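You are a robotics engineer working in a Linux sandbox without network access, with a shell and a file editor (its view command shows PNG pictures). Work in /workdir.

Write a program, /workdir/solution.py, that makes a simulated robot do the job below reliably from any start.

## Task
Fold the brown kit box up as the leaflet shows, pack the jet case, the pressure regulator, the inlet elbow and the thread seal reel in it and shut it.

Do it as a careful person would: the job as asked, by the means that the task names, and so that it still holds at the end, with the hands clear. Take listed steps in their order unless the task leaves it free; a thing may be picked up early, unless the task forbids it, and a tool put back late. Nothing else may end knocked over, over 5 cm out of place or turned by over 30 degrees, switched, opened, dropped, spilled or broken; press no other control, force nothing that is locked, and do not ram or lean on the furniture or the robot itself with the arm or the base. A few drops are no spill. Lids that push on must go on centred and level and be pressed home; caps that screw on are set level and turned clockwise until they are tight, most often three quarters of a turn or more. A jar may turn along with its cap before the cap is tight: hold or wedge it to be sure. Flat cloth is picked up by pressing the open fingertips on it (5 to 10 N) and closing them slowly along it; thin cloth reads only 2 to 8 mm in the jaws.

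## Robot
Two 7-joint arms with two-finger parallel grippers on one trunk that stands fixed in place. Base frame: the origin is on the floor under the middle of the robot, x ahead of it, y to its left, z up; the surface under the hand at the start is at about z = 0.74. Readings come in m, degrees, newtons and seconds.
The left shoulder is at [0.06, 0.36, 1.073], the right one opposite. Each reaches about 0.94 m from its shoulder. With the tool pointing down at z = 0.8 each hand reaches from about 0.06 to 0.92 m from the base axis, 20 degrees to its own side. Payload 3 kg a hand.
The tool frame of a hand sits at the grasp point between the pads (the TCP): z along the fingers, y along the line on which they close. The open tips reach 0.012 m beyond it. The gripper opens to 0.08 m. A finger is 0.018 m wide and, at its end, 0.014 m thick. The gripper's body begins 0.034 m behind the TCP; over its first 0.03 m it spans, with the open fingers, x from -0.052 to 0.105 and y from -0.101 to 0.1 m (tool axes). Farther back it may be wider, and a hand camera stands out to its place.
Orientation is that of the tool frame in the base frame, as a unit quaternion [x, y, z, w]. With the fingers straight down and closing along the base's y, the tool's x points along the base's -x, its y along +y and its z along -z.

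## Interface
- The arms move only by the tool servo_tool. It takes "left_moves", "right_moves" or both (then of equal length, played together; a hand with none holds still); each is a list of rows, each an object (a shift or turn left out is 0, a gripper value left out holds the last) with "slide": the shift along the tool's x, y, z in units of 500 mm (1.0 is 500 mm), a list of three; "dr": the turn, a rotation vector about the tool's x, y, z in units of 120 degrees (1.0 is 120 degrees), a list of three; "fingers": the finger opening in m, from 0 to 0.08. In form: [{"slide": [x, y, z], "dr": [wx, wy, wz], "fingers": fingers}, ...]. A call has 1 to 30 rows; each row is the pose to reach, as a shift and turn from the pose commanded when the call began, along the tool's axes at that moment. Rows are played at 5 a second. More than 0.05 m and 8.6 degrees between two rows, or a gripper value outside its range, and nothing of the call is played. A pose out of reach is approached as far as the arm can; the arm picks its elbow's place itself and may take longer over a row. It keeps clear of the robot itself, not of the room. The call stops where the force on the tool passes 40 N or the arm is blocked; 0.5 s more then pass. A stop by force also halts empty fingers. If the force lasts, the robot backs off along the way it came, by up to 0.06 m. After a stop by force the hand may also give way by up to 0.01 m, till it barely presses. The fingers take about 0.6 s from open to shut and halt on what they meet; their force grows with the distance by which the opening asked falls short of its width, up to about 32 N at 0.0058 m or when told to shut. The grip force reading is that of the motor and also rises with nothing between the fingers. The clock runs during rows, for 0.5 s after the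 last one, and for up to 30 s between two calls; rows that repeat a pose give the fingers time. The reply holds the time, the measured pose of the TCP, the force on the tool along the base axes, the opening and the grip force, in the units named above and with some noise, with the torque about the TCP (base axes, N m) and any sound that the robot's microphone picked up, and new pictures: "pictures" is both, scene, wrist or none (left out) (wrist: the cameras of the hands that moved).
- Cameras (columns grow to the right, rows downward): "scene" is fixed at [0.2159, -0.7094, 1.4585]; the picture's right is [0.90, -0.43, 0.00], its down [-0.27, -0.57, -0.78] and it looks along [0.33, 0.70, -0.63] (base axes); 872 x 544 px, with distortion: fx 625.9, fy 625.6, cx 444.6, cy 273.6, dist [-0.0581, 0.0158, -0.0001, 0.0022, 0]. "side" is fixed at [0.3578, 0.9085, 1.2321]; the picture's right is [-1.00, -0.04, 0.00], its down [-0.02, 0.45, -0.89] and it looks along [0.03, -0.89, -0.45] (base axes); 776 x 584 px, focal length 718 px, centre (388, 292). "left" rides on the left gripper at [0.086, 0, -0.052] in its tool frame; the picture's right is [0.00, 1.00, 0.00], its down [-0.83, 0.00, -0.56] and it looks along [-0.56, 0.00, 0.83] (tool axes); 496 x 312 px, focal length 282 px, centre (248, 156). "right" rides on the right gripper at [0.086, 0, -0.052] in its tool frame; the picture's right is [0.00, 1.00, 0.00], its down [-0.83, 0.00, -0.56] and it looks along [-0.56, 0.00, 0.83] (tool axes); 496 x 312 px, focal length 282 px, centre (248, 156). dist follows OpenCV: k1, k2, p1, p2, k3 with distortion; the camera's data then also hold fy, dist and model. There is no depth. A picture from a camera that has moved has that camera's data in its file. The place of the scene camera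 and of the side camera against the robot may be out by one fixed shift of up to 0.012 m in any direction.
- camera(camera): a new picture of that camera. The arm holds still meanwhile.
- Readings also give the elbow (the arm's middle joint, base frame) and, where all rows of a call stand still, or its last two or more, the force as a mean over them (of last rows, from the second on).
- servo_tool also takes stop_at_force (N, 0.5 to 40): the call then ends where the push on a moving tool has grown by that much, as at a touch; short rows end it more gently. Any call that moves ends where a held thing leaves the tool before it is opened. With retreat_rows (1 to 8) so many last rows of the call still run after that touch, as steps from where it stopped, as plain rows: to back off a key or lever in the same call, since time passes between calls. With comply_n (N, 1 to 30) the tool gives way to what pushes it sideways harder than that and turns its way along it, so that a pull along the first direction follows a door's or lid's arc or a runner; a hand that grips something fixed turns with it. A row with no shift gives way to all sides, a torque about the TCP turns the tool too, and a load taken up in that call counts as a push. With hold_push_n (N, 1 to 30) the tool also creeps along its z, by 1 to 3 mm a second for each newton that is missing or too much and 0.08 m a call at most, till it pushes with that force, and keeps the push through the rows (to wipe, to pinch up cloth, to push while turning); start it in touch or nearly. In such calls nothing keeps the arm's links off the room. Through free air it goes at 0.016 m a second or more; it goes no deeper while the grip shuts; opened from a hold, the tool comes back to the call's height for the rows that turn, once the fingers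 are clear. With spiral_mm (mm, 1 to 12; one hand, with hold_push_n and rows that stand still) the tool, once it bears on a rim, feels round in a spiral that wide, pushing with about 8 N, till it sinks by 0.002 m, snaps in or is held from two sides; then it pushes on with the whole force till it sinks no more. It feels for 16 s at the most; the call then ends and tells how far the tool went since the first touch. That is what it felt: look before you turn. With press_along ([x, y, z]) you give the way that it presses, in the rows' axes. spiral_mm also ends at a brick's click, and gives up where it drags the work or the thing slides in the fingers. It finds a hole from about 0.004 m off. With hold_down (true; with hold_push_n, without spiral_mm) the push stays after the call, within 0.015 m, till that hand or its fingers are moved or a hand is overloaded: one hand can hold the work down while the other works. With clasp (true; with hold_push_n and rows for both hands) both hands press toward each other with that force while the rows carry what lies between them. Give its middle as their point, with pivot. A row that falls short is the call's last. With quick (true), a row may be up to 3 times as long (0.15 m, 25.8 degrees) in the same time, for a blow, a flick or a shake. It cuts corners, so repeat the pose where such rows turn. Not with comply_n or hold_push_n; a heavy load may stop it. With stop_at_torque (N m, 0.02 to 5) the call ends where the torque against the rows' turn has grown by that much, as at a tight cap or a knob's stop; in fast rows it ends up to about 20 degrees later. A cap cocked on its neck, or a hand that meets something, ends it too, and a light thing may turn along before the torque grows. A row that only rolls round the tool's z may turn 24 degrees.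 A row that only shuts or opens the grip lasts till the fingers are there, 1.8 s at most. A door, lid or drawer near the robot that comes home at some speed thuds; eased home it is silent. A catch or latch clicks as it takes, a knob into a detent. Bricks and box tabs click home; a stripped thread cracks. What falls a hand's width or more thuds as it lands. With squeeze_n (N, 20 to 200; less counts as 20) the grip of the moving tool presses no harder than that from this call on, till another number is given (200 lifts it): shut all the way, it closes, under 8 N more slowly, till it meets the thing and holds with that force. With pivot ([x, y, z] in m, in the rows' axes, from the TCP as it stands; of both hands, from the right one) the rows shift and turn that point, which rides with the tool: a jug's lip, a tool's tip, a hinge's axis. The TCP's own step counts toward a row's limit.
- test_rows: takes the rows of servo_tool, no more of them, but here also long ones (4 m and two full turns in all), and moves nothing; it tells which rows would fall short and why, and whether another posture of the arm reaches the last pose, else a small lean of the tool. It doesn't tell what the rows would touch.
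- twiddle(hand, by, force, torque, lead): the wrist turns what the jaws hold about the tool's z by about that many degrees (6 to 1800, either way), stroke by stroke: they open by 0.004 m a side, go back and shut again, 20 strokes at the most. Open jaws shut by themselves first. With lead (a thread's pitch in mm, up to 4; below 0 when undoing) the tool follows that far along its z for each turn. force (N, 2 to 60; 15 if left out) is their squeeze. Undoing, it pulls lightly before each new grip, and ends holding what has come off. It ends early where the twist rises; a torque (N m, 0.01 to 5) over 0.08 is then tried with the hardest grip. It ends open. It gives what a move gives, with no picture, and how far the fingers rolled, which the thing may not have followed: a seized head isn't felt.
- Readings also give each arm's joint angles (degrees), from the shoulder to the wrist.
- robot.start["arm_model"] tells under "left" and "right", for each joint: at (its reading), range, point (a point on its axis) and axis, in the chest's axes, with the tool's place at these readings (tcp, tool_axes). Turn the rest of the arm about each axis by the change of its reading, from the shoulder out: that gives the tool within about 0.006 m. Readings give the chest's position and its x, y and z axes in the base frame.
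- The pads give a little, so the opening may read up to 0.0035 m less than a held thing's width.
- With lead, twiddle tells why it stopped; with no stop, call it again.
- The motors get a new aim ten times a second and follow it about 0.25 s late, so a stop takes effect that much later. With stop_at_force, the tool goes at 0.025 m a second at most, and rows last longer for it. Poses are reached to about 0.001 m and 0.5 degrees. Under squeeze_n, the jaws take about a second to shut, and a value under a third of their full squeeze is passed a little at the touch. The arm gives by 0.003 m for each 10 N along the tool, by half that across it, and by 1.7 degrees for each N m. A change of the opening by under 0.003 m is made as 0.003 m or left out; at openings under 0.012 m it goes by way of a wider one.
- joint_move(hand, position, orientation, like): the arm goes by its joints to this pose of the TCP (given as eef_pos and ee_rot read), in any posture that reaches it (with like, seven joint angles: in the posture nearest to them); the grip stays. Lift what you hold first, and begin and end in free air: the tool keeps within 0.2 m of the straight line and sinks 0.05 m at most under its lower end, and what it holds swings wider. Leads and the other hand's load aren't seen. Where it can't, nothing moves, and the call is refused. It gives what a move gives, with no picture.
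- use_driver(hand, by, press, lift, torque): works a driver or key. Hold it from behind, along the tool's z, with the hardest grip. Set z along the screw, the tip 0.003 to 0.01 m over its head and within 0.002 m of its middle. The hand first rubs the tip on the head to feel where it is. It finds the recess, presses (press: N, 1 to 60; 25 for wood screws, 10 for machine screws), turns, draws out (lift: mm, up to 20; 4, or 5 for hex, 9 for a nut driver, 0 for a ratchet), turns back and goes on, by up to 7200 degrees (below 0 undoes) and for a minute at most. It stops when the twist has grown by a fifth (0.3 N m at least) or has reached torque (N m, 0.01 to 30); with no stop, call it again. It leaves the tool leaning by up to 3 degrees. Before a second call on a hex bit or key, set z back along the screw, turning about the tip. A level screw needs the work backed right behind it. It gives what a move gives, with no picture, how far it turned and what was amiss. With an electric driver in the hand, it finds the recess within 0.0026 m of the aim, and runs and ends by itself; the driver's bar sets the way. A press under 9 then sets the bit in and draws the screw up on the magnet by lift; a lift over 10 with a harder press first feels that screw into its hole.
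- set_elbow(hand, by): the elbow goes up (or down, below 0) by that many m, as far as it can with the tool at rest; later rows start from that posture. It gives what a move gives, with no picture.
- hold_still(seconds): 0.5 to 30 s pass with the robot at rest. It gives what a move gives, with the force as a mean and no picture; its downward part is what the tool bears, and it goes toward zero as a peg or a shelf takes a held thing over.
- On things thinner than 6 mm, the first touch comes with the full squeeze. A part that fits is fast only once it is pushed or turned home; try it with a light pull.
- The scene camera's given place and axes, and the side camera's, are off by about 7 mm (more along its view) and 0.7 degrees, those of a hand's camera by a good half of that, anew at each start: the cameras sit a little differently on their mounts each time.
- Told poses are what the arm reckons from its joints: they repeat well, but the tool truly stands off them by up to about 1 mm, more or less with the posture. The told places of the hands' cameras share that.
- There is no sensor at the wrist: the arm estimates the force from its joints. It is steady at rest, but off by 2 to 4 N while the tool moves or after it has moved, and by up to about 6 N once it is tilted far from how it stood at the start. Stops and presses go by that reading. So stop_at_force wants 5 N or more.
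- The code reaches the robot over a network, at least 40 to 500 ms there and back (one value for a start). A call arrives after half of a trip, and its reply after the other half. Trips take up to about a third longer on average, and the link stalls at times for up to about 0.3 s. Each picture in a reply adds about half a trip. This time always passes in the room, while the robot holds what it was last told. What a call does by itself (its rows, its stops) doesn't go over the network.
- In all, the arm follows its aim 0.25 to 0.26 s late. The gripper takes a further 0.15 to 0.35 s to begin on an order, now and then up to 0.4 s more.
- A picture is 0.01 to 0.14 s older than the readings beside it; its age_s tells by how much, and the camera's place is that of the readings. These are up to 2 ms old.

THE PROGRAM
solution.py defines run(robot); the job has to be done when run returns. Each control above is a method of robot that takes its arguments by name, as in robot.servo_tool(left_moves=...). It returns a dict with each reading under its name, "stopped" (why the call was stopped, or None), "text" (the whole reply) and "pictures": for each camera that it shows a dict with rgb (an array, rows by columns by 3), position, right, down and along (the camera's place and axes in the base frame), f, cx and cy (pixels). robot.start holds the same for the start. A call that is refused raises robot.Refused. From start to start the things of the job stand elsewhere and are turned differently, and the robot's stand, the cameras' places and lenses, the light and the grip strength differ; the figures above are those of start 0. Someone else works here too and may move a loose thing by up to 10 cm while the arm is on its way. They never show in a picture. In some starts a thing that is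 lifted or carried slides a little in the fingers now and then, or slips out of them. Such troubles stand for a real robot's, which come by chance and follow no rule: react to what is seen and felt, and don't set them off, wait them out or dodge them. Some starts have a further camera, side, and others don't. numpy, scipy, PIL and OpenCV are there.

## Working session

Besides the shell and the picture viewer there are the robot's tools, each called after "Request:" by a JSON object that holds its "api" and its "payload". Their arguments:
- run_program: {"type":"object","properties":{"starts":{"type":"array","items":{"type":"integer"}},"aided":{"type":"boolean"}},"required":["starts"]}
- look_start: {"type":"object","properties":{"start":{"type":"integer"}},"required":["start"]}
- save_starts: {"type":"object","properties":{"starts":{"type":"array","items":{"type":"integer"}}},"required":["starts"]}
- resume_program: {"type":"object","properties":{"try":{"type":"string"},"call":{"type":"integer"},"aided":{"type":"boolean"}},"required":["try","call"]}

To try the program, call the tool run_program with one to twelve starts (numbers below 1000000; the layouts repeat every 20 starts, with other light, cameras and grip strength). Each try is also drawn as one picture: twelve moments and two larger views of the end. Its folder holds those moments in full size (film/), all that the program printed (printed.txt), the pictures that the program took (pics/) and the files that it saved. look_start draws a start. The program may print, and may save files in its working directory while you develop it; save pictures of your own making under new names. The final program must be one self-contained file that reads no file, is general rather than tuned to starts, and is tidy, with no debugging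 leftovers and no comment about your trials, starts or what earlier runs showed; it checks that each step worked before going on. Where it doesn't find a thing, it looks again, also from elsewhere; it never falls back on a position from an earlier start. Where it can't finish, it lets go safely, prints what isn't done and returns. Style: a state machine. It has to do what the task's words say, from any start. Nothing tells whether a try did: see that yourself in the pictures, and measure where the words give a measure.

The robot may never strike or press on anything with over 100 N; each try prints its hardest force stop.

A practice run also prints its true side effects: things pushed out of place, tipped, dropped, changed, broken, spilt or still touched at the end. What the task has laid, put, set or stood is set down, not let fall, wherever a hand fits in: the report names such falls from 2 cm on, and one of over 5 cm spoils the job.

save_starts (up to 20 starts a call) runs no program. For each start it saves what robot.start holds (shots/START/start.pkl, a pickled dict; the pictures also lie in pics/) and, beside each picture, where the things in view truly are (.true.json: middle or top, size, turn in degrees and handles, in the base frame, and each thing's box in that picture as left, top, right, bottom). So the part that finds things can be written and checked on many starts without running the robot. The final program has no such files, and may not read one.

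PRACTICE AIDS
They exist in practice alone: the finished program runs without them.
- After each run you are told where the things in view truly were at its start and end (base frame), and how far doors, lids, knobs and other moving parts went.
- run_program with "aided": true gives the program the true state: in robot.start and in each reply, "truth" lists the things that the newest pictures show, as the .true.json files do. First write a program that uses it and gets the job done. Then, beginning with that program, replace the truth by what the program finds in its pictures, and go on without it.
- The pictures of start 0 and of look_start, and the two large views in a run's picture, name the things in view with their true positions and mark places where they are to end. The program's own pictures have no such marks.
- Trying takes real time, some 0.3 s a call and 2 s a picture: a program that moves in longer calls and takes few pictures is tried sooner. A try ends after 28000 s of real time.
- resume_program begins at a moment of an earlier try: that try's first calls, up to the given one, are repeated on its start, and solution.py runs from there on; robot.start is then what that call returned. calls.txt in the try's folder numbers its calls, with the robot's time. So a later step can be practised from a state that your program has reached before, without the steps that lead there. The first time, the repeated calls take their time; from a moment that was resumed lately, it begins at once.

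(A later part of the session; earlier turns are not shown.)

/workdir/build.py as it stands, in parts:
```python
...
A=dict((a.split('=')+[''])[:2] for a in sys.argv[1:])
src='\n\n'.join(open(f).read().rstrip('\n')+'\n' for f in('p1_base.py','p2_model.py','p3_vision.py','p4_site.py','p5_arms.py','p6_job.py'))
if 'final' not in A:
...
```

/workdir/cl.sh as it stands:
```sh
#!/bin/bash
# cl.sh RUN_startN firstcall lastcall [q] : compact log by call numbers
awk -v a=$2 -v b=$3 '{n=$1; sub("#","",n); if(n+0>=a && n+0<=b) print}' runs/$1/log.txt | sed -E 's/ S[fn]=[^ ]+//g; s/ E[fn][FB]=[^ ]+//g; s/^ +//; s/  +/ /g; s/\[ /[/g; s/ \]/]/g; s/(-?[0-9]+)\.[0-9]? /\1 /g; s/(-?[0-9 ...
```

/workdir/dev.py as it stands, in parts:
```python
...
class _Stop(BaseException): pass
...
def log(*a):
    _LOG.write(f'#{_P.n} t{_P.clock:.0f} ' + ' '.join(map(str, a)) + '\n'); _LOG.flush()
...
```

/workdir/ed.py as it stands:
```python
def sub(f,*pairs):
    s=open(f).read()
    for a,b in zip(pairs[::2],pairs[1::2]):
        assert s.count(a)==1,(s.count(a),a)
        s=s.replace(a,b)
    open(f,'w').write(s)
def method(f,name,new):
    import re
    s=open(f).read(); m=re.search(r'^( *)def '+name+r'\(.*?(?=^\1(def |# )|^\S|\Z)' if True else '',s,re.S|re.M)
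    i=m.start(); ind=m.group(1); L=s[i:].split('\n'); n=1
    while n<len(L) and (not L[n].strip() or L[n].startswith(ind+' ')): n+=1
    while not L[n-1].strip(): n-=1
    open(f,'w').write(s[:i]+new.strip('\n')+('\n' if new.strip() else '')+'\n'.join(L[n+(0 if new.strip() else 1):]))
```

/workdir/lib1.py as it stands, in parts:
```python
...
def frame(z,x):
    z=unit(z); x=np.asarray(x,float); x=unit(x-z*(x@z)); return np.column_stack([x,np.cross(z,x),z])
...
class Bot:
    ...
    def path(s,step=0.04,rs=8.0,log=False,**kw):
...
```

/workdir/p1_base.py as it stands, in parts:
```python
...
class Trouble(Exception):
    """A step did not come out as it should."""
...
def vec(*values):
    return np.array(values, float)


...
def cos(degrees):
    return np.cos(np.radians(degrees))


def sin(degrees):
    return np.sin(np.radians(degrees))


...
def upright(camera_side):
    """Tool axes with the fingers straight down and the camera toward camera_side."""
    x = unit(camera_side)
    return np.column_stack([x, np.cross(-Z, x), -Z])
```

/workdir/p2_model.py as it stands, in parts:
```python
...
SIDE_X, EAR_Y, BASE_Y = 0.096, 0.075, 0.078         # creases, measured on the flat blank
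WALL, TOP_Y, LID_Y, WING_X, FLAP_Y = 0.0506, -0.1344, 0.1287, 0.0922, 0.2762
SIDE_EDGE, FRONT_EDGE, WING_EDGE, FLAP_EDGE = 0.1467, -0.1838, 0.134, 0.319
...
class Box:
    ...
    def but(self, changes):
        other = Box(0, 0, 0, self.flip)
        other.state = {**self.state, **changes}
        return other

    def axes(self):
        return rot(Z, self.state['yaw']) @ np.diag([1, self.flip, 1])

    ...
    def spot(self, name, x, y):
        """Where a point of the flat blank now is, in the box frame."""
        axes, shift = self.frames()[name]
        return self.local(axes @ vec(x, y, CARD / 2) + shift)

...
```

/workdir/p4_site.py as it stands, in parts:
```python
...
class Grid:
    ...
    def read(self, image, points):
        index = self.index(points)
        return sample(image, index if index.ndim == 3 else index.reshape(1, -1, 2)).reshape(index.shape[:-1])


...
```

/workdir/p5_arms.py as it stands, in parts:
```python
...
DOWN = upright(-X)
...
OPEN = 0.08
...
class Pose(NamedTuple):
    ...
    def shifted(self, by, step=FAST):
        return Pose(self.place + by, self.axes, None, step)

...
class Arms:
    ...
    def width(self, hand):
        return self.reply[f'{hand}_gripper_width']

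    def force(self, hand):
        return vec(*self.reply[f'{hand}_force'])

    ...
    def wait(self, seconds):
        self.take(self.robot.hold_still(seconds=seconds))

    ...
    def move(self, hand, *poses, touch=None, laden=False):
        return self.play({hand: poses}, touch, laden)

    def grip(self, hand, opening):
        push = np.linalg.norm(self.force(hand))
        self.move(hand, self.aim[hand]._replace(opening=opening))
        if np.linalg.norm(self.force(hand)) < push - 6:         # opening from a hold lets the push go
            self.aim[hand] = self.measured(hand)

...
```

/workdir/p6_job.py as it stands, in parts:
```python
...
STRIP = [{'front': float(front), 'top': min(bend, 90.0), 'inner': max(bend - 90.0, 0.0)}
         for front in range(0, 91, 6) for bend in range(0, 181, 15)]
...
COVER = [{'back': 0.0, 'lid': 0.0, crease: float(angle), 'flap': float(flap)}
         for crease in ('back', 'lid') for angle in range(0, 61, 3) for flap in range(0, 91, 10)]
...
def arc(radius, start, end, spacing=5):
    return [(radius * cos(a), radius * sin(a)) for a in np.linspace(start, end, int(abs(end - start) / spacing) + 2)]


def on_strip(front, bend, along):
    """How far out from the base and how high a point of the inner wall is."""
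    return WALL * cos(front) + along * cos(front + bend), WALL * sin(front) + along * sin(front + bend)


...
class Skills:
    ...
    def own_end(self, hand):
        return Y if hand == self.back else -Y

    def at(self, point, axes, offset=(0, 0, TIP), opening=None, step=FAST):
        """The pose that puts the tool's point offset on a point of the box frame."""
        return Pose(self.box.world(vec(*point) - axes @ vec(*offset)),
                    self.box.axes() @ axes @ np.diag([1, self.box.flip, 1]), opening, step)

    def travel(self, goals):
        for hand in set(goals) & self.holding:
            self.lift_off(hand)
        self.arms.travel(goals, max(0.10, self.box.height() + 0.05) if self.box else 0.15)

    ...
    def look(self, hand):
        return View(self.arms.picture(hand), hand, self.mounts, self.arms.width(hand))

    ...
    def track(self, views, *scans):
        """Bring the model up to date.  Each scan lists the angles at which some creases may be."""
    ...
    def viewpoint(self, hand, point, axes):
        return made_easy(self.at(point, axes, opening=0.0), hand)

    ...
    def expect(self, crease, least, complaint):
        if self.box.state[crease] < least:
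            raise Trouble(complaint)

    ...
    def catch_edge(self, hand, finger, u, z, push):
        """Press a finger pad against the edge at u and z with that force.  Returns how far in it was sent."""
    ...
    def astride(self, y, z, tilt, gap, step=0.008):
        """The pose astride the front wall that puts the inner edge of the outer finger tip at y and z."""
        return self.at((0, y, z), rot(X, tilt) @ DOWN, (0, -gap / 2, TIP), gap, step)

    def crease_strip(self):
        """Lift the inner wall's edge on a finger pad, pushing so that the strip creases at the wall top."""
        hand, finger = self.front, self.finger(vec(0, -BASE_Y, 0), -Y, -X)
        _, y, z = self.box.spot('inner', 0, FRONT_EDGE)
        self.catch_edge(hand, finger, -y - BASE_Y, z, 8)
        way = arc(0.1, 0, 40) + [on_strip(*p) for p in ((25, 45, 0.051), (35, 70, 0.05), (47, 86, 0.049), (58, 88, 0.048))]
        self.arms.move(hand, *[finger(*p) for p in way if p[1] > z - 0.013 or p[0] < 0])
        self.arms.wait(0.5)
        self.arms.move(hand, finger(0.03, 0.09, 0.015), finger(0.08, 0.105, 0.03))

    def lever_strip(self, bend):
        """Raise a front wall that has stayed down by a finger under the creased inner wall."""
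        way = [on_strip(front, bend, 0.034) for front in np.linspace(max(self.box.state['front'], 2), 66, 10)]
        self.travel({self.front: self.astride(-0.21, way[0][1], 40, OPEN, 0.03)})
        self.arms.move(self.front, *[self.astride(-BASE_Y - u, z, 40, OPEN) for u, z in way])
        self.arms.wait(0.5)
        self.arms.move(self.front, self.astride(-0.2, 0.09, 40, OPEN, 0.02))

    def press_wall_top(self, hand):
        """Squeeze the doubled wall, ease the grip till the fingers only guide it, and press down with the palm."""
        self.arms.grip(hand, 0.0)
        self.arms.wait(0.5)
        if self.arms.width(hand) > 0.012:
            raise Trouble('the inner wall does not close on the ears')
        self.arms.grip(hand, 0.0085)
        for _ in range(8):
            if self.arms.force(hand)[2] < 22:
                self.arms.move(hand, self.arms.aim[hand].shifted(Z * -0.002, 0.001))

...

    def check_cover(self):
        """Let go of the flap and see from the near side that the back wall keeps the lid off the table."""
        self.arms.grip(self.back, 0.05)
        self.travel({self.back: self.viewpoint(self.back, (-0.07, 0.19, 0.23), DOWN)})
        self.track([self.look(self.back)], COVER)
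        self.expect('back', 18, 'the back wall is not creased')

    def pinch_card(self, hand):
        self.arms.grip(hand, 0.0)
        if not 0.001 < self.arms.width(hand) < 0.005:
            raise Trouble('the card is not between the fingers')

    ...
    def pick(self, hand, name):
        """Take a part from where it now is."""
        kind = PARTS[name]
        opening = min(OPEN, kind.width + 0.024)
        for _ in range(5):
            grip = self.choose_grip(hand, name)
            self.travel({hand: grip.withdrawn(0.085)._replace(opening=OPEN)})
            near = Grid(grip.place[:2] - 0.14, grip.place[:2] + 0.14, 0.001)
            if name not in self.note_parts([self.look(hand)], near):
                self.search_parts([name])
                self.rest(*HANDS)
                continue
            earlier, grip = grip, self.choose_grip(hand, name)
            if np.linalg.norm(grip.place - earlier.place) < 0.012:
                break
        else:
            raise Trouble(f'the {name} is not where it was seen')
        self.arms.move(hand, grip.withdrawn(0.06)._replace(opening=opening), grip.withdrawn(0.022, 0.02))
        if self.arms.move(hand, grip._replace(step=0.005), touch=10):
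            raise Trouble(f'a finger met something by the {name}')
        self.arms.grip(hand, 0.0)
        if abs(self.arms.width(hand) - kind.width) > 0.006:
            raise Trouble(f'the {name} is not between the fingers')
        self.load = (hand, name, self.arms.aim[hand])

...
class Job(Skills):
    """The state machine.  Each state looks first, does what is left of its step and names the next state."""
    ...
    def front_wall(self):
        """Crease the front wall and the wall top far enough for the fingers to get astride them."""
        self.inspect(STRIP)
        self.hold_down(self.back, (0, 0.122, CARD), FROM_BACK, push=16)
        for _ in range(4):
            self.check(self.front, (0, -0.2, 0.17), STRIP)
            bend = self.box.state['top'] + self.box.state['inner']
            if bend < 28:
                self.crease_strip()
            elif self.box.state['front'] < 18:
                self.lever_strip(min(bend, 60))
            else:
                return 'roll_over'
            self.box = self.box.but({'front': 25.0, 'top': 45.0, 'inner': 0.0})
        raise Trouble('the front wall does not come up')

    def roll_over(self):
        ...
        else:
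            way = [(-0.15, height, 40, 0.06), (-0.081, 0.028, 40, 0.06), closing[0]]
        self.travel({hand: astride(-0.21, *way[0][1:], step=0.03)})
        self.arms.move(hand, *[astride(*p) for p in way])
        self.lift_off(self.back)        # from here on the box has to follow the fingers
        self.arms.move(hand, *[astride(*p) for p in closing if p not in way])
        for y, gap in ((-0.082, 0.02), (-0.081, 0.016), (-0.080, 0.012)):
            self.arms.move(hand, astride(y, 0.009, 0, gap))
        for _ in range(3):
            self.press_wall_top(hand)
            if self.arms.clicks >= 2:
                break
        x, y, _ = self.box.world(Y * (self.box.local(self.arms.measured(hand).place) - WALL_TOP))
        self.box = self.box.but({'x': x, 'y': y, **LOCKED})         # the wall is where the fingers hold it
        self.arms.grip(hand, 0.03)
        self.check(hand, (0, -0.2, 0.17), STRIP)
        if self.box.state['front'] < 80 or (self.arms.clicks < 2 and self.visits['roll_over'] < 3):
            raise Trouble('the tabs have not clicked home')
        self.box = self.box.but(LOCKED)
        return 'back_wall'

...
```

```bash
cd /workdir && W=200 ./cl.sh 076_start32 186 204; ls runs | grep 077; W=200 ./cl.sh $(ls runs | grep 077 | head -1) 200 215
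```

```text
#187 fit n290 sh0.000 (0.538,-0.059,1.2) err(-0.5,0.7,0.2) tilt0
#188 s l [-5 164 120] F[-3 -2 -0] w79
#189 s l [-0 122 45] F[-3 -3 0] w79
#190 s l [0 122 17] F[-8 -1 16] w79
#191 s r [-0 -200 181] F[-0 0 0] w0
#192 fit n134 sh0.004 (0.538,-0.062,0.9) err(0.2,-2.0,-0.1) tilt0 front=2
#193 s r [-0 -152 25] F[0 -0 1] w79
#194 s r [0 -149 13] F[-1 -3 6] w80
#195 s r [0 -141 13] F[-0 -6 6] w80
#196 s r [0 -141 13] F[-1 -10 6] w80
#197 s r [-0 -24 82] F[-0 -0 1] w79 FW=5 WT=41
#199 s r [-0 -118 118] F[-0 1 -0] w79
#200 s r [-0 -199 181] F[0 0 0] w0
#201 fit n159 sh0.000 (0.538,-0.062,0.9) err(0.3,-2.4,-0.1) tilt0 front=10 top=31 inner=3/-1
#202 s r [-0 -135 69] F[-0 0 0] w80
#203 s r [-0 -132 56] F[-0 -0 0] w80
#204 s r [0 -124 56] F[-0 -1 1] w80
077_start32
#201 STATE front_wall
#202 s l [-2 126 25] F[-3 0 -1] w79 B[0.538, -0.06, 0.741]1 LBE=90 RBE=90 LS=89 RS=90
#203 s l [-15 256 153] F[-2 -2 -2] w0 WT=41 LFE=84 FW=5 RFE=84
#203 s r [-14 -169 173] F[-0 -0 0] w0
#204 s l [-19 279 172] F[-2 -0 0] w0
#204 s r [-19 -159 171] F[0 -1 1] w0
#206 fit n293 sh0.000 (0.537,-0.059,0.9) err(-0.9,1.1,-0.1) tilt0 front=10/5 top=31/41
#207 s l [-5 163 121] F[-5 -0 -1] w79
#208 s l [0 122 45] F[-4 -1 -0] w79
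#209 s l [0 122 17] F[-8 0 15] w79
#210 s r [0 -199 181] F[-0 -0 0] w0
#211 fit n160 sh0.000 (0.538,-0.062,0.9) err(0.1,-2.2,-0.1) tilt0 front=10 top=32 inner=3/-1
#212 s r [-0 -186 66] F[1 0 1] w80
#213 s r [0 -69 113] F[-0 -0 1] w80 IW=8 WT=86 FW=20
#215 s r [-0 -176 124] F[1 1 0] w80 IW=0 WT=45 FW=7
```

```bash
cd /workdir && cat > x5.py <<'EOF'

def _exp(self):
    hand = self.front
    self.box = self.box.but({'y': self.box.state['y'] + 0.002})
    def pose(front, along, opening=None, step=0.008, du=0.0):
        return self.at((0, -BASE_Y - WALL * cos(front) - du, WALL * sin(front) + along), DOWN, (0, 0, 0), opening, step)
    self.travel({hand: pose(15, 0.036, OPEN, 0.02, 0.012)})
    self.arms.move(hand, pose(15, 0.036, 0.04), pose(15, 0.036, 0.02), pose(15, 0.036, 0.008))
    self.arms.grip(hand, 0.0)
    for front in (18, 21, 24, 27, 30, 35, 40, 45, 50, 55, 60):
        self.arms.move(hand, pose(front, 0.036))
        log('tq', front, self.arms.reply[f'{hand}_wrist_torque'])
    self.arms.grip(hand, 0.05)
    self.arms.move(hand, self.arms.aim[hand].shifted(Z * 0.07, 0.02))
    raise _Stop()
Job.front_wall = _exp
EOF
python3 build.py resume=076_start32:201 from=front_wall extra=x5.py
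```

```text
201 front_wall
```

Request:
{"api": "resume_program", "payload": {"try": "076_start32", "call": 201, "aided": true}}

```text
start 32: the program ran to its end; ended at 405 s after 17 calls; force stops 0; side effects: kit box back is still touched; picture: runs/079_start32/film.png
truly, at the start (base frame, m): brown kit box middle [0.515, -0.04, 0.741], turned 21.0 degrees; jet case middle [0.528, -0.348, 0.75], turned -160.0 degrees; brown kit box inside top [0.514, -0.038, 0.742], turned 21.0 degrees; pressure regulator middle [0.638, -0.358, 0.751], turned 165.0 degrees; inlet elbow middle [0.447, 0.483, 0.75], turned -104.0 degrees; thread seal reel middle [0.704, 0.37, 0.749], turned -82.0 degrees; brown kit box right lid wing middle [0.547, 0.192, 0.741], turned to 0.0 degrees (shut 90.0, open 0.0); brown kit box right back ear middle [0.592, 0.099, 0.741], turned to 0.0 degrees (shut 90.0, open 0.0); brown kit box lid middle [0.444, 0.15, 0.741], turned to -0.0 degrees (shut 90.0, open 0.0); brown kit box lid flap middle [0.41, 0.239, 0.741], turned to 0.0 degrees (shut 90.0, open 0.0); brown kit box back wall middle [0.478, 0.057, 0.741], turned to -0.0 degrees (shut 90.0, open 0.0); brown kit box inner wall middle [0.571, -0.189, 0.741], turned to -0.0 degrees (shut 90.0, open 0.0); brown kit box wall top middle [0.561, -0.163, 0.741], turned to -0.0 degrees (shut 90.0, open 0.0); brown kit box front wall middle [0.551, -0.137, 0.741], turned to -0.0 degrees (shut 90.0, open 0.0); brown kit box right side middle [0.629, 0.003, 0.741], turned to 0.0 degrees (shut 90.0, open 0.0); brown kit box left front ear middle [0.438, -0.18, 0.741], turned to -0.0 degrees (shut 90.0, open 0.0)
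truly, at the end (base frame, m): brown kit box middle [0.538, -0.059, 0.741], turned 1.0 degrees; jet case middle [0.522, -0.402, 0.75], turned 180.0 degrees; brown kit box inside top [0.538, -0.058, 0.742], turned 1.0 degrees; pressure regulator middle [0.637, -0.402, 0.751], turned 179.0 degrees; inlet elbow middle [0.447, 0.483, 0.75], turned -104.0 degrees; thread seal reel middle [0.704, 0.37, 0.749], turned -82.0 degrees; brown kit box back wall middle [0.536, 0.044, 0.741], turned to -0.1 degrees (shut 90.0, open 0.0); brown kit box lid middle [0.535, 0.143, 0.741], turned to 0.3 degrees (shut 90.0, open 0.0); brown kit box left back ear middle [0.467, 0.014, 0.768], turned to 90.3 degrees (shut 90.0, open 0.0); brown kit box right back ear middle [0.606, 0.017, 0.767], turned to 90.3 degrees (shut 90.0, open 0.0); brown kit box inner wall middle [0.54, -0.195, 0.791], turned to 1.4 degrees (shut 90.0, open 0.0); brown kit box wall top middle [0.54, -0.184, 0.766], turned to 41.0 degrees (shut 90.0, open 0.0); brown kit box front wall middle [0.54, -0.161, 0.752], turned to 25.2 degrees (shut 90.0, open 0.0); brown kit box left lid wing middle [0.423, 0.144, 0.742], turned to 0.2 degrees (shut 90.0, open 0.0); brown kit box right lid wing middle [0.646, 0.148, 0.742], turned to 0.2 degrees (shut 90.0, open 0.0); brown kit box right front ear middle [0.607, -0.137, 0.768], turned to 84.1 degrees (shut 90.0, open 0.0)
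truly, parts that move: brown kit box right lid wing turns from 90 (shut) to 0 (open) degrees: 0 at the start, 0 to 0.2 on the way, 0.2 at the end; brown kit box right back ear turns from 90 (shut) to 0 (open) degrees: 0 at the start, 0 to 90.4 on the way, 90.3 at the end; brown kit box lid turns from 90 (shut) to 0 (open) degrees: -0 at the start, -0 to 0.3 on the way, 0.3 at the end; brown kit box lid flap turns from 90 (shut) to 0 (open) degrees: 0 at the start, 0 to 0.2 on the way, 0.2 at the end; brown kit box back wall turns from 90 (shut) to 0 (open) degrees: -0 at the start, -0.1 to 2.6 on the way, -0.1 at the end; brown kit box inner wall turns from 90 (shut) to 0 (open) degrees: -0 at the start, -1.9 to 7 on the way, 1.4 at the end; brown kit box wall top turns from 90 (shut) to 0 (open) degrees: -0 at the start, -0 to 69.5 on the way, 41 at the end; brown kit box front wall turns from 90 (shut) to 0 (open) degrees: -0 at the start, -0 to 55.6 on the way, 25.2 at the end
stopped by harness []
```

```bash
cd /workdir; W=200 ./cl.sh 079_start32 200 230; grep tq runs/079_start32/log.txt
```

```text
#202 s r [-0 -138 47] F[-0 0 0] w80 B[0.538, -0.06, 0.741]1 WT=41 FW=5 LBE=90 RBE=90 RFE=84 LFE=84
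#203 s r [0 -139 50] F[-0 0 -0] w80
#204 s r [0 -127 50] F[0 -0 0] w9 IW=6 WT=67 FW=12
#205 s r [-0 -127 50] F[0 0 0] w2 WT=70
#206 s r [-0 -126 52] F[-0 -1 0] w2 FW=14
#206 tq 18 [-0.09, 0.15, -0.13]
#207 s r [0 -126 54] F[-0 -2 0] w2
#207 tq 21 [-0.08, 0.15, 0.02]
#208 s r [-0 -125 57] F[-0 -2 -0] w2 FW=17
#208 tq 24 [-0.03, -0.05, 0.04]
#209 s r [-0 -125 60] F[0 -2 0] w2 WT=67
#209 tq 27 [-0.23, -0.03, -0.01]
#210 s r [-0 -123 61] F[-0 -4 0] w2 IW=2 FW=22
#210 tq 30 [-0.26, -0.16, 0.05]
#211 s r [0 -122 65] F[0 -5 0] w2 WT=63 FW=25
#211 tq 35 [-0.32, 0.01, -0.11]
#212 s r [-0 -119 69] F[-1 -4 1] w2 WT=58 FW=31
#212 tq 40 [-0.1, -0.04, -0.03]
#213 s r [0 -115 72] F[-0 -4 0] w2 IW=-0 WT=51 FW=39
#213 tq 45 [-0.08, -0.02, -0.05]
#214 s r [-0 -112 75] F[-1 -4 0] w2 WT=47 FW=44
#214 tq 50 [-0.17, -0.04, -0.03]
#215 s r [0 -108 78] F[-1 -4 0] w2 WT=41 FW=51
#215 tq 55 [-0.05, -0.26, -0.25]
#216 s r [0 -105 81] F[-1 -4 0] w2 WT=37 FW=56 RFE=86 LFE=86
#216 tq 60 [-0.09, -0.43, -0.16]
#217 s r [-0 -105 81] F[-1 -0 -0] w49 B[0.538, -0.059, 0.745]1 BW=3 WT=43 FW=32 RFE=84 LFE=84
#218 s r [-0 -103 150] F[-0 -0 0] w49 B[0.538, -0.059, 0.741]1 BW=-0 FW=25
#218 END
#206 t391 tq 18 [-0.09, 0.15, -0.13]
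#207 t392 tq 21 [-0.08, 0.15, 0.02]
#208 t393 tq 24 [-0.03, -0.05, 0.04]
#209 t394 tq 27 [-0.23, -0.03, -0.01]
#210 t395 tq 30 [-0.26, -0.16, 0.05]
#211 t396 tq 35 [-0.32, 0.01, -0.11]
#212 t397 tq 40 [-0.1, -0.04, -0.03]
#213 t398 tq 45 [-0.08, -0.02, -0.05]
#214 t399 tq 50 [-0.17, -0.04, -0.03]
#215 t400 tq 55 [-0.05, -0.26, -0.25]
#216 t401 tq 60 [-0.09, -0.43, -0.16]
```

```bash
cd /workdir && for s in 45 54; do echo == $s; n=$(grep "STATE roll_over" runs/078_start$s/log.txt | head -1 | sed 's/#\([0-9]*\).*/\1/'); m=$(grep "TROUBLE roll_over" runs/078_start$s/log.txt | head -1 | sed 's/#\([0-9]*\).*/\1/'); W=130 N=50 ./cl.sh 078_start$s $n $m; done
```

```text
== 45
#205 fit n230 sh0.000 (0.485,-0.061,1.5) err(-0.7,-2.8,0.5) tilt0 front=24 top=42 inner=2/1
#205 STATE roll_over
#206 s r [-0 -195 48] F[0 -1 2] w59
#207 s r [-0 -61 53] F[0 0 3] w52 WT=83 IW=8 FW=90
#208 s l [1 124 24] F[2 2 -1] w79
#209 s r [-0 -71 21] F[0 1 2] w24 B[0.487, -0.066, 0.741]1 IW=61 WT=98
#210 s r [0 -71 22] F[1 1 2] w21 IW=68 WT=94
#211 s r [0 -73 22] F[-0 0 3] w17 IW=86 WT=82
#212 s r [0 -74 22] F[-0 -0 4] w13 IW=99 WT=74
#213 s r [0 -74 22] F[-0 0 4] w7 B[0.488, -0.061, 0.741]1 IW=109 WT=71
#215 s r [-0 -74 21] F[-0 0 1] w12
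#216 s r [0 -74 21] F[-1 0 5] w8
#217 s r [0 -74 20] F[-2 -0 8] w8
#218 s r [0 -74 20] F[-4 -1 14] w8
#219 s r [0 -74 20] F[-3 -1 18] w8
#220 s r [0 -74 20] F[-4 -2 23] w9
#221 s r [1 -74 20] F[-4 -1 24] w9
#223 s r [1 -74 20] F[-1 1 2] w8
#224 s r [0 -73 20] F[-7 -2 28] w9
#225 s r [1 -73 20] F[-6 -1 28] w9
#227 s r [1 -73 20] F[-1 1 5] w9
#228 s r [1 -73 20] F[-6 -2 35] w9 IW=106
#229 s r [1 -74 20] F[1 1 0] w30
#230 s r [-1 -199 170] F[0 0 0] w0
#231 s r [0 -199 181] F[1 0 1] w0
#232 fit n154 sh0.000 (0.487,-0.061,1.3) err(-1.6,-1.0,0.3) tilt0 front=85 top=90/71 inner=90
#232 TROUBLE roll_over the tabs have not clicked home ['roll_over']
== 54
#198 fit n148 sh0.001 (0.534,-0.061,0.9) err(-0.3,-3.0,-0.1) tilt0 front=27 top=90 inner=60/2
#198 STATE roll_over
#199 s r [-0 -194 50] F[-0 -1 -1] w60
#200 s r [-0 -61 52] F[-0 0 1] w52 WT=82 IW=10 FW=89
#201 s l [-1 126 24] F[-2 -0 -1] w79
#202 s r [-0 -70 22] F[-0 0 2] w23 B[0.535, -0.063, 0.741]1 IW=62 WT=98
#203 s r [-0 -71 21] F[0 0 0] w20 IW=70 WT=93
#204 s r [-0 -72 22] F[-0 0 3] w17 IW=83 WT=83
#205 s r [-0 -74 21] F[1 -0 1] w12 IW=102 WT=72
#205 txt ['stopped in row 1 (right hand): the held thing left the tool; the commanded pose is now the measured one']
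#206 s l [-1 126 24] F[-1 -0 -0] w79
#207 s r [-0 -74 21] F[1 -1 0] w12
#208 s r [-0 -74 21] F[0 0 1] w7 B[0.535, -0.059, 0.741]1 IW=108
#210 s r [-0 -74 21] F[0 0 -0] w11
#211 s r [-0 -74 21] F[-0 -0 3] w8
#212 s r [0 -73 20] F[-1 -1 6] w8
#213 s r [0 -73 20] F[-3 -2 11] w8
#214 s r [0 -73 20] F[-6 -2 16] w8
#215 s r [0 -73 20] F[-4 -2 19] w9
#216 s r [0 -73 20] F[-5 -3 24] w9
#217 s r [1 -73 20] F[-5 -2 24] w9
#219 s r [1 -73 20] F[0 -0 0] w8
#220 s r [1 -73 20] F[-7 -4 29] w9
#221 s r [1 -73 20] F[-6 -4 29] w9
#223 s r [1 -73 20] F[-0 -1 1] w8
#224 s r [2 -73 20] F[-5 -5 35] w9
#225 s r [2 -74 20] F[-0 -0 0] w29 B[0.538, -0.059, 0.741]1.0
#226 s r [-1 -200 167] F[1 0 -2] w0
#227 s r [0 -200 181] F[-1 -1 -1] w0
#228 fit n148 sh0.000 (0.538,-0.060,0.8) err(-0.4,-0.7,-0.2) tilt0 front=86 top=90/71 inner=90
#228 TROUBLE roll_over the tabs have not clicked home ['roll_over']
```

```bash
cd /workdir && for s in 32 46 47 49 53; do echo == $s; n=$(grep "STATE roll_over" runs/078_start$s/log.txt | head -1 | sed 's/#\([0-9]*\).*/\1/'); W=100 N=16 ./cl.sh 078_start$s $((n+4)) $((n+18)) | cut -d' ' -f1,4-; done; echo == 45; n=$(grep "STATE roll_over" runs/078_start45/log.txt | tail -1 | sed 's/#\([0-9]*\).*/\1/'); W=100 N=22 ./cl.sh 078_start45 $n $((n+20))
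```

```text
== 32
#201 [0 -70 22] F[-2 -0 5] w23 B[0.538, -0.064, 0.741]1 IW=62 WT=98
#202 [-0 -71 22] F[-0 -0 4] w22 IW=64
#203 [-0 -72 22] F[-0 0 4] w19 IW=77 WT=88
#204 [-0 -73 22] F[-2 -0 6] w14 IW=94 WT=76
#205 [-0 -74 22] F[-2 -0 6] w7 B[0.537, -0.06, 0.741]1 IW=108 WT=72
#207 [0 -73 22] F[-1 -0 1] w7
#208 [0 -73 20] F[-1 -0 3] w7 IW=104 WT=76
#209 [-0 -73 19] F[-2 -0 6] w8 IW=97 WT=83
#210 [0 -73 19] F[-3 -1 11] w8
#210 click, click']
#211 [0 -73 19] F[-5 -2 16] w8
#212 [0 -73 18] F[-4 -1 19] w8 IW=93 WT=87
#213 [0 -73 18] F[-5 -2 22] w8 IW=91
#214 [0 -74 18] F[-0 -0 2] w30
#215 [1 -200 173] F[-1 -0 0] w0
== 46
#251 [0 -70 21] F[-0 -1 2] w24 IW=61 WT=98
#252 [0 -71 21] F[0 0 0] w21 IW=65
#253 [0 -72 22] F[-2 -1 1] w18 IW=78 WT=87
#254 [0 -73 22] F[-2 -1 1] w14 IW=94 WT=76
#255 [0 -73 22] F[-1 -0 2] w7 IW=110 WT=70
#257 [0 -74 21] F[-1 -0 -1] w8 IW=105 WT=75
#258 [0 -73 20] F[-2 -2 1] w8 IW=101 WT=80
#259 [0 -73 19] F[-3 -2 2] w8 IW=98 WT=82
#260 [0 -73 19] F[-4 -3 8] w8 IW=96 WT=84
#260 click, click']
#261 [0 -73 19] F[-3 -4 14] w8
#262 [0 -73 19] F[-4 -3 18] w8 IW=94 WT=86
#263 [0 -73 18] F[-5 -3 22] w8 IW=91 WT=89
#264 [0 -75 18] F[-2 -0 -0] w30
#265 [1 -199 173] F[-0 0 0] w0
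== 47
#202 [-0 -71 22] F[-1 0 5] w22 B[0.491, 0.064, 0.741]179 IW=63 WT=98 RFE=90
#203 [-0 -72 22] F[-0 -1 3] w21 IW=66 WT=95
#204 [0 -72 22] F[-0 1 5] w17 IW=83 WT=84
#205 [0 -74 22] F[0 2 3] w11 IW=103 WT=72
#205 in row 1 (left hand): the held thing left the tool; the commanded pose is now the
#206 [-1 125 26] F[-2 -1 0] w79
#207 [0 -74 21] F[-1 -0 3] w11
#208 [0 -74 21] F[-1 0 2] w7 B[0.491, 0.061, 0.741]179 IW=110
#210 [0 -74 21] F[-0 1 1] w9 IW=105
#211 [0 -74 20] F[-2 0 3] w8 IW=102 WT=78
#212 [0 -74 19] F[-4 0 8] w8 IW=96 WT=84
#212 click, click']
#213 [0 -74 19] F[-5 -0 12] w8
#214 [0 -74 19] F[-7 -0 18] w8
#215 [0 -74 19] F[-6 -0 22] w8 IW=94 WT=86
#216 [0 -74 19] F[-1 -0 1] w30
== 49
#228 [1 -70 22] F[-3 -2 5] w24 B[0.551, -0.063, 0.741]1 IW=60 WT=98
#229 [0 -71 21] F[-2 0 4] w22 IW=65
#230 [1 -72 22] F[-2 -0 2] w19 IW=77 WT=88
#231 [0 -74 22] F[-2 -1 4] w15 IW=91 WT=78
#232 [0 -73 22] F[-2 -0 4] w7 B[0.55, -0.058, 0.741]1 IW=104 WT=76
#234 [0 -74 21] F[-1 -0 0] w8 IW=101 WT=78
#235 [0 -74 20] F[-1 -1 2] w9 IW=98 WT=81
#236 [0 -74 19] F[-2 -1 6] w9 IW=95 WT=84
#236 click, click']
#237 [0 -74 19] F[-4 -2 11] w9
#238 [0 -74 19] F[-6 -3 16] w9
#239 [0 -74 18] F[-7 -4 20] w9 IW=91 WT=88
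#240 [0 -74 18] F[-9 -4 23] w9
#241 [1 -75 19] F[-1 -1 1] w30
#242 [0 -199 172] F[-3 0 -0] w0
== 53
#216 [-0 -70 22] F[-0 0 3] w24 B[0.522, -0.064, 0.741]1 IW=60 WT=98
#217 [-0 -71 23] F[1 1 3] w21 IW=64
#218 [-0 -72 23] F[-0 2 5] w19 IW=75 WT=89
#219 [-0 -73 23] F[-0 2 5] w14 IW=96 WT=75
#220 [-0 -73 23] F[0 1 6] w7 B[0.521, -0.059, 0.741]1 IW=107
#222 [-0 -73 23] F[1 2 0] w10 IW=104 WT=71
#223 [-0 -73 22] F[-1 1 8] w10
#224 [-0 -74 20] F[-1 1 8] w9
#225 [-0 -74 20] F[-1 -0 13] w9
#226 [0 -74 20] F[-0 -0 16] w9
#227 [0 -74 20] F[-2 -1 21] w9
#228 [0 -73 20] F[-4 -2 26] w9
#229 [0 -74 20] F[-3 -2 28] w9
== 45
#254 fit n160 sh0.000 (0.488,-0.062,1.3) err(-1.2,-1.7,0.3) tilt0 front=86 top=90/71 inner=90
#254 STATE roll_over
#255 s r [-0 -187 62] F[0 1 1] w79
#256 s r [0 -63 36] F[0 1 2] w34 IW=83 FW=87 WT=62
#257 s l [2 123 24] F[2 1 -0] w80
#258 s r [-0 -70 21] F[-0 -1 0] w24 B[0.489, -0.066, 0.741]1 IW=86 WT=75
#259 s r [0 -71 21] F[-0 0 -0] w18 IW=91 FW=89
#260 s r [0 -73 21] F[0 -0 0] w15 IW=93 WT=77
#261 s r [0 -74 20] F[0 -0 3] w11 B[0.49, -0.063, 0.741]1 IW=106 WT=72
#261 txt ['stopped in row 1 (right hand): the held thing left the tool; the commanded pose is now th
#262 s l [1 124 25] F[2 1 -1] w80
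#263 s r [0 -74 20] F[0 0 0] w11
#264 s r [0 -74 21] F[0 1 2] w7 IW=110
#266 s r [0 -73 21] F[0 2 0] w9 IW=106
#267 s r [0 -73 21] F[-0 1 5] w9
#268 s r [0 -73 20] F[0 1 9] w9
#269 s r [0 -73 20] F[-1 0 14] w9
#270 s r [0 -73 20] F[-2 -0 17] w9
#271 s r [0 -73 20] F[-4 -1 23] w9
#272 s r [0 -74 20] F[-5 -1 28] w8 RS=88
#274 s r [0 -74 20] F[0 1 -0] w8 IW=104 WT=76
```

```bash
cd /workdir && cat > tmp/pw.py <<'EOF'
import re,glob,sys
for f in sum([sorted(glob.glob(f'runs/{r}_*/log.txt')) for r in sys.argv[1:]],[]):
    st=None;o=f.split('/')[1]+' ';WT=0;last=None;rows=[]
    for l in open(f):
        m=re.search(r'STATE (\w+)',l)
        if m:
            st=m[1]
            if st=='roll_over': o+='\n    | '; last=None
        m=re.search(r' WT=(-?\d+)',l)
        if m and l.startswith('   '): WT=int(m[1])
        if st!='roll_over': continue
        if 'click' in l and 'heard' in l: o+='CLICK '
        m=re.match(r' +#(\d+) t\d+ \S \w \[(.*?)\] F\[(.*?)\] w([\d.]+)',l)
        if m:
            n=int(m[1]); p=[float(x) for x in m[2].split()]; F=[float(x) for x in m[3].split()]; w=float(m[4])
            if last and n-last[0]==2 and p[2]<30: o+=f'[sq w{last[3]} z{last[1][2]} x{p[0]} -> ease w{w} WT{WT}] '
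            last=(n,p,F,w)
    print(o)
EOF
python3 tmp/pw.py 076 078 | cut -c1-200
```

```text
076_start20 
    | [sq w7.6 z22.7 x0.3 -> ease w7.7 WT72] [sq w8.4 z20.5 x1.4 -> ease w9.2 WT76] CLICK 
076_start26 
    | [sq w7.5 z23.2 x-0.1 -> ease w8.0 WT74] CLICK 
076_start27 
    | [sq w7.8 z22.3 x0.3 -> ease w8.8 WT73] CLICK 
076_start31 
    | [sq w7.7 z22.3 x-0.4 -> ease w9.5 WT76] CLICK 
076_start32 
076_start33 
    | [sq w7.7 z23.1 x-0.0 -> ease w9.4 WT79] CLICK 
076_start38 
    | [sq w7.6 z21.8 x0.1 -> ease w18.0 WT70] CLICK 
076_start39 
    | [sq w7.3 z21.2 x0.5 -> ease w8.9 WT71] [sq w8.9 z20.7 x1.5 -> ease w8.7 WT71] [sq w8.9 z20.6 x2.0 -> ease w8.1 WT74] CLICK 
076_start41 
    | [sq w7.7 z22.8 x-0.9 -> ease w8.7 WT72] CLICK 
076_start42 
    | [sq w7.7 z22.8 x-0.3 -> ease w8.8 WT71] [sq w8.8 z20.1 x1.3 -> ease w8.8 WT71] CLICK [sq w7.7 z18.5 x1.8 -> ease w8.5 WT90] 
076_start44 
    | [sq w7.9 z21.4 x0.2 -> ease w14.8 WT80] CLICK 
076_start45 
078_start32 
    | [sq w7.6 z22.7 x0.1 -> ease w7.8 WT72] CLICK 
078_start45 
    | [sq w7.8 z22.6 x-0.0 -> ease w12.0 WT71] [sq w9.0 z20.5 x1.0 -> ease w8.8 WT71] [sq w9.0 z20.3 x1.6 -> ease w9.2 WT71] [sq w0.0 z181.8 x-1.2 -> ease w79.8 WT71] 
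    | [sq w7.6 z21.3 x0.3 -> ease w9.7 WT72] [sq w8.4 z20.6 x0.5 -> ease w8.4 WT76] CLICK 
078_start46 
    | [sq w7.6 z22.6 x0.4 -> ease w8.0 WT75] CLICK 
078_start47 
    | [sq w7.6 z21.6 x0.1 -> ease w9.6 WT72] CLICK 
078_start48 
    | [sq w7.7 z22.6 x0.1 -> ease w7.7 WT71] [sq w8.7 z19.5 x1.5 -> ease w9.3 WT71] [sq w7.7 z18.7 x2.2 -> ease w9.3 WT81] CLICK 
078_start49 
    | [sq w7.7 z22.2 x0.1 -> ease w8.8 WT78] CLICK 
078_start50 
    | [sq w7.8 z23.1 x0.1 -> ease w7.8 WT71] [sq w8.6 z20.2 x0.9 -> ease w9.4 WT75] CLICK 
078_start53 
    | [sq w7.5 z23.0 x-0.7 -> ease w10.7 WT71] [sq w9.1 z20.4 x0.3 -> ease w9.4 WT75] CLICK 
078_start54 
    | [sq w7.7 z21.5 x-0.3 -> ease w11.9 WT72] [sq w9.0 z20.4 x1.2 -> ease w8.8 WT72] [sq w9.0 z20.4 x1.7 -> ease w8.8 WT72] [sq w0.0 z181.9 x-4.9 -> ease w79.9 WT72] 
    | [sq w7.7 z21.4 x0.1 -> ease w9.2 WT75] CLICK 
078_start55 
078_start56 
078_start57 
    | [sq w7.3 z21.8 x0.0 -> ease w9.1 WT71] [sq w7.3 z20.4 x0.3 -> ease w7.7 WT77] CLICK 
```

```bash
cd /workdir && cat > tmp/e.py <<'EOF'
from ed import *
f='p6_job.py'
method(f,'check','''
    def check(self, hand, point, *scans, axes=None):
        """Look at some creases with one hand, from over a point of the box frame."""
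        self.travel({hand: self.viewpoint(hand, point, upright(self.own_end(hand)) if axes is None else axes)})
        view = self.look(hand)
        self.track([view], *scans)
        return view
''')
method(f,'crease_strip','''
    def check_strip(self):
        """See the front wall and the inner wall from the near side.  Returns their bend against each other."""
        self.check(self.front, (-0.06, -0.13, 0.17), STRIP, axes=DOWN)
        return self.box.state['top'] + self.box.state['inner']

    def lift_strip(self):
        """Lift the inner wall's edge on a finger pad, pushing so that the strip creases at the wall top."""
        hand, finger = self.front, self.finger(vec(0, -BASE_Y, 0), -Y, -X)
        _, y, z = self.box.spot('inner', 0, FRONT_EDGE)
        radius = np.hypot(-y - BASE_Y - self.catch_edge(hand, finger, -y - BASE_Y, z, 8), z) + 0.001
        way = arc(0.1, 0, 40) + [on_strip(*p) for p in ((25, 45, 0.051), (35, 70, 0.05), (47, 86, 0.049), (58, 88, 0.048))]
        self.arms.move(hand, *[finger(u + radius - 0.1, height) for u, height in way if height > z - 0.013])
        self.arms.wait(0.5)
        self.arms.move(hand, finger(0.03, 0.09, 0.015), finger(0.08, 0.105, 0.03))
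''')
method(f,'lever_strip','''
    def swing_strip(self, bend):
        """Pinch the inner wall and carry it upright: down to crease the wall top, then up to crease the front wall."""
        hand, front = self.front, self.box.state['front']

        def pinch(angle, opening=None):
            u, z = on_strip(angle, 90 - angle, 0.036)
            return self.at((0, -BASE_Y - u, z), DOWN, (0, 0, 0), opening, 0.008)

        edges = [on_strip(front, angle, 0.055) for angle in np.linspace(min(bend, 90 - front) - 10, 90 - front, 8)]
        way = [self.astride(-BASE_Y - u - 0.004, z - 0.012, 0, gap) for (u, z), gap in zip(edges, np.linspace(0.07, 0.02, 8))]
        self.travel({hand: way[0].shifted(self.box.axes() @ Y * -0.01)._replace(opening=0.07)})
        self.arms.move(hand, *way, pinch(max(front, 14), 0.012))
        self.pinch_card(hand)
        self.arms.move(hand, *[pinch(angle) for angle in (*np.linspace(max(front, 14), 14, 6), *np.linspace(14, 60, 9))])
        self.arms.grip(hand, 0.05)
''')
method(f,'press_wall_top','''
    def press_wall_top(self, hand, gap):
        """Squeeze the doubled wall, ease the grip till the fingers only guide it, and press down with the palm."""
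        self.arms.grip(hand, 0.0)
        self.arms.wait(0.5)
        if self.arms.width(hand) > 0.012:
            raise Trouble('the inner wall does not close on the ears')
        self.arms.grip(hand, gap)
        self.arms.wait(1.0)
        before = self.arms.aim[hand]
        for _ in range(8):
            if self.arms.force(hand)[2] < 22:
                self.arms.move(hand, self.arms.aim[hand].shifted(Z * -0.002, 0.001))
        self.arms.move(hand, before._replace(step=0.004))
''')
method(f,'check_cover','''
    def check_cover(self):
        """Let go of the flap and see from the near side that the back wall keeps the lid off the table."""
        self.arms.grip(self.back, 0.05)
        self.check(self.back, (-0.07, 0.19, 0.23), COVER, axes=DOWN)
        self.expect('back', 18, 'the back wall is not creased')
''')
sub(f,'''        for _ in range(4):
            self.check(self.front, (0, -0.2, 0.17), STRIP)
            bend = self.box.state['top'] + self.box.state['inner']
            if bend < 28:
                self.crease_strip()
            elif self.box.state['front'] < 18:
                self.lever_strip(min(bend, 60))
''','''        for _ in range(5):
            bend = self.check_strip()
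            if self.box.spot('inner', 0, FRONT_EDGE)[2] < 0.028:
                self.lift_strip()
            elif self.box.state['front'] < 18 or bend < 28:
                self.swing_strip(bend)
''','''        for _ in range(3):
            self.press_wall_top(hand)
''','''        for gap in (0.0083, 0.008, 0.0086, 0.0083):
            self.press_wall_top(hand, gap)
''','''        self.check(hand, (0, -0.2, 0.17), STRIP)
''','''        self.check_strip()
''')
EOF
python3 -c "import sys; sys.path.insert(0,'.'); exec(open('tmp/e.py').read())" && python3 build.py resume=076_start32:201 from=front_wall stop=back_wall max=3
```

```text
201 front_wall
```

Request:
{"api": "resume_program", "payload": {"try": "076_start32", "call": 201, "aided": true}}

```text
start 32: the program ran to its end; ended at 675 s after 167 calls; force stops 1, the hardest at 40 N; side effects: kit box front is still touched; kit box inner is still touched; picture: runs/080_start32/film.png
truly, at the start (base frame, m): brown kit box middle [0.515, -0.04, 0.741], turned 21.0 degrees; jet case middle [0.528, -0.348, 0.75], turned -160.0 degrees; brown kit box inside top [0.514, -0.038, 0.742], turned 21.0 degrees; pressure regulator middle [0.638, -0.358, 0.751], turned 165.0 degrees; inlet elbow middle [0.447, 0.483, 0.75], turned -104.0 degrees; thread seal reel middle [0.704, 0.37, 0.749], turned -82.0 degrees; brown kit box right lid wing middle [0.547, 0.192, 0.741], turned to 0.0 degrees (shut 90.0, open 0.0); brown kit box right back ear middle [0.592, 0.099, 0.741], turned to 0.0 degrees (shut 90.0, open 0.0); brown kit box lid middle [0.444, 0.15, 0.741], turned to -0.0 degrees (shut 90.0, open 0.0); brown kit box lid flap middle [0.41, 0.239, 0.741], turned to 0.0 degrees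 (shut 90.0, open 0.0); brown kit box back wall middle [0.478, 0.057, 0.741], turned to -0.0 degrees (shut 90.0, open 0.0); brown kit box inner wall middle [0.571, -0.189, 0.741], turned to -0.0 degrees (shut 90.0, open 0.0); brown kit box wall top middle [0.561, -0.163, 0.741], turned to -0.0 degrees (shut 90.0, open 0.0); brown kit box front wall middle [0.551, -0.137, 0.741], turned to -0.0 degrees (shut 90.0, open 0.0); brown kit box right side middle [0.629, 0.003, 0.741], turned to 0.0 degrees (shut 90.0, open 0.0); brown kit box left front ear middle [0.438, -0.18, 0.741], turned to -0.0 degrees (shut 90.0, open 0.0)
truly, at the end (base frame, m): brown kit box middle [0.539, -0.034, 0.741], turned 0.0 degrees; jet case middle [0.522, -0.402, 0.75], turned 180.0 degrees; brown kit box inside top [0.539, -0.033, 0.743], turned 0.0 degrees; pressure regulator middle [0.637, -0.402, 0.751], turned 179.0 degrees; inlet elbow middle [0.447, 0.483, 0.75], turned -104.0 degrees; thread seal reel middle [0.704, 0.37, 0.749], turned -82.0 degrees; brown kit box front wall middle [0.539, -0.133, 0.757], turned to 37.0 degrees (shut 90.0, open 0.0); brown kit box wall top middle [0.539, -0.155, 0.774], turned to 10.8 degrees (shut 90.0, open 0.0); brown kit box inner wall middle [0.539, -0.134, 0.786], turned to 108.3 degrees (shut 90.0, open 0.0); brown kit box back wall middle [0.539, 0.069, 0.741], turned to -0.2 degrees (shut 90.0, open 0.0); brown kit box left back ear middle [0.471, 0.041, 0.767], turned to 89.4 degrees (shut 90.0, open 0.0); brown kit box left front ear middle [0.472, -0.111, 0.766], turned to 86.6 degrees (shut 90.0, open 0.0); brown kit box right front ear middle [0.607, -0.112, 0.766], turned to 86.4 degrees (shut 90.0, open 0.0); brown kit box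 right back ear middle [0.608, 0.041, 0.767], turned to 88.9 degrees (shut 90.0, open 0.0); brown kit box lid middle [0.539, 0.168, 0.741], turned to 0.1 degrees (shut 90.0, open 0.0); brown kit box left side middle [0.443, -0.034, 0.767], turned to 90.0 degrees (shut 90.0, open 0.0)
truly, parts that move: brown kit box right lid wing turns from 90 (shut) to 0 (open) degrees: 0 at the start, 0 to 0.4 on the way, 0.4 at the end; brown kit box right back ear turns from 90 (shut) to 0 (open) degrees: 0 at the start, 0 to 90.4 on the way, 88.9 at the end; brown kit box lid turns from 90 (shut) to 0 (open) degrees: -0 at the start, -0 to 0.8 on the way, 0.1 at the end; brown kit box lid flap turns from 90 (shut) to 0 (open) degrees: 0 at the start, 0 to 0.2 on the way, 0.2 at the end; brown kit box back wall turns from 90 (shut) to 0 (open) degrees: -0 at the start, -0.4 to 9.8 on the way, -0.2 at the end; brown kit box inner wall turns from 90 (shut) to 0 (open) degrees: -0 at the start, -1.7 to 113.3 on the way, 108.3 at the end; brown kit box wall top turns from 90 (shut) to 0 (open) degrees: -0 at the start, -0 to 98.1 on the way, 10.8 at the end; brown kit box front wall turns from 90 (shut) to 0 (open) degrees: -0 at the start, -0 to 90.6 on the way, 37 at the end
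locking the front wall: the tabs have not clicked home
the front wall: stopped in row 17 (left hand): the force on the tool passed its limit at 40 N (the readings are from after the stop); the commanded pose is now the measured one
locking the front wall: the inner wall does not close on the ears
stopped by harness ['roll_over', 'front_wall', 'roll_over', 'roll_over']
```

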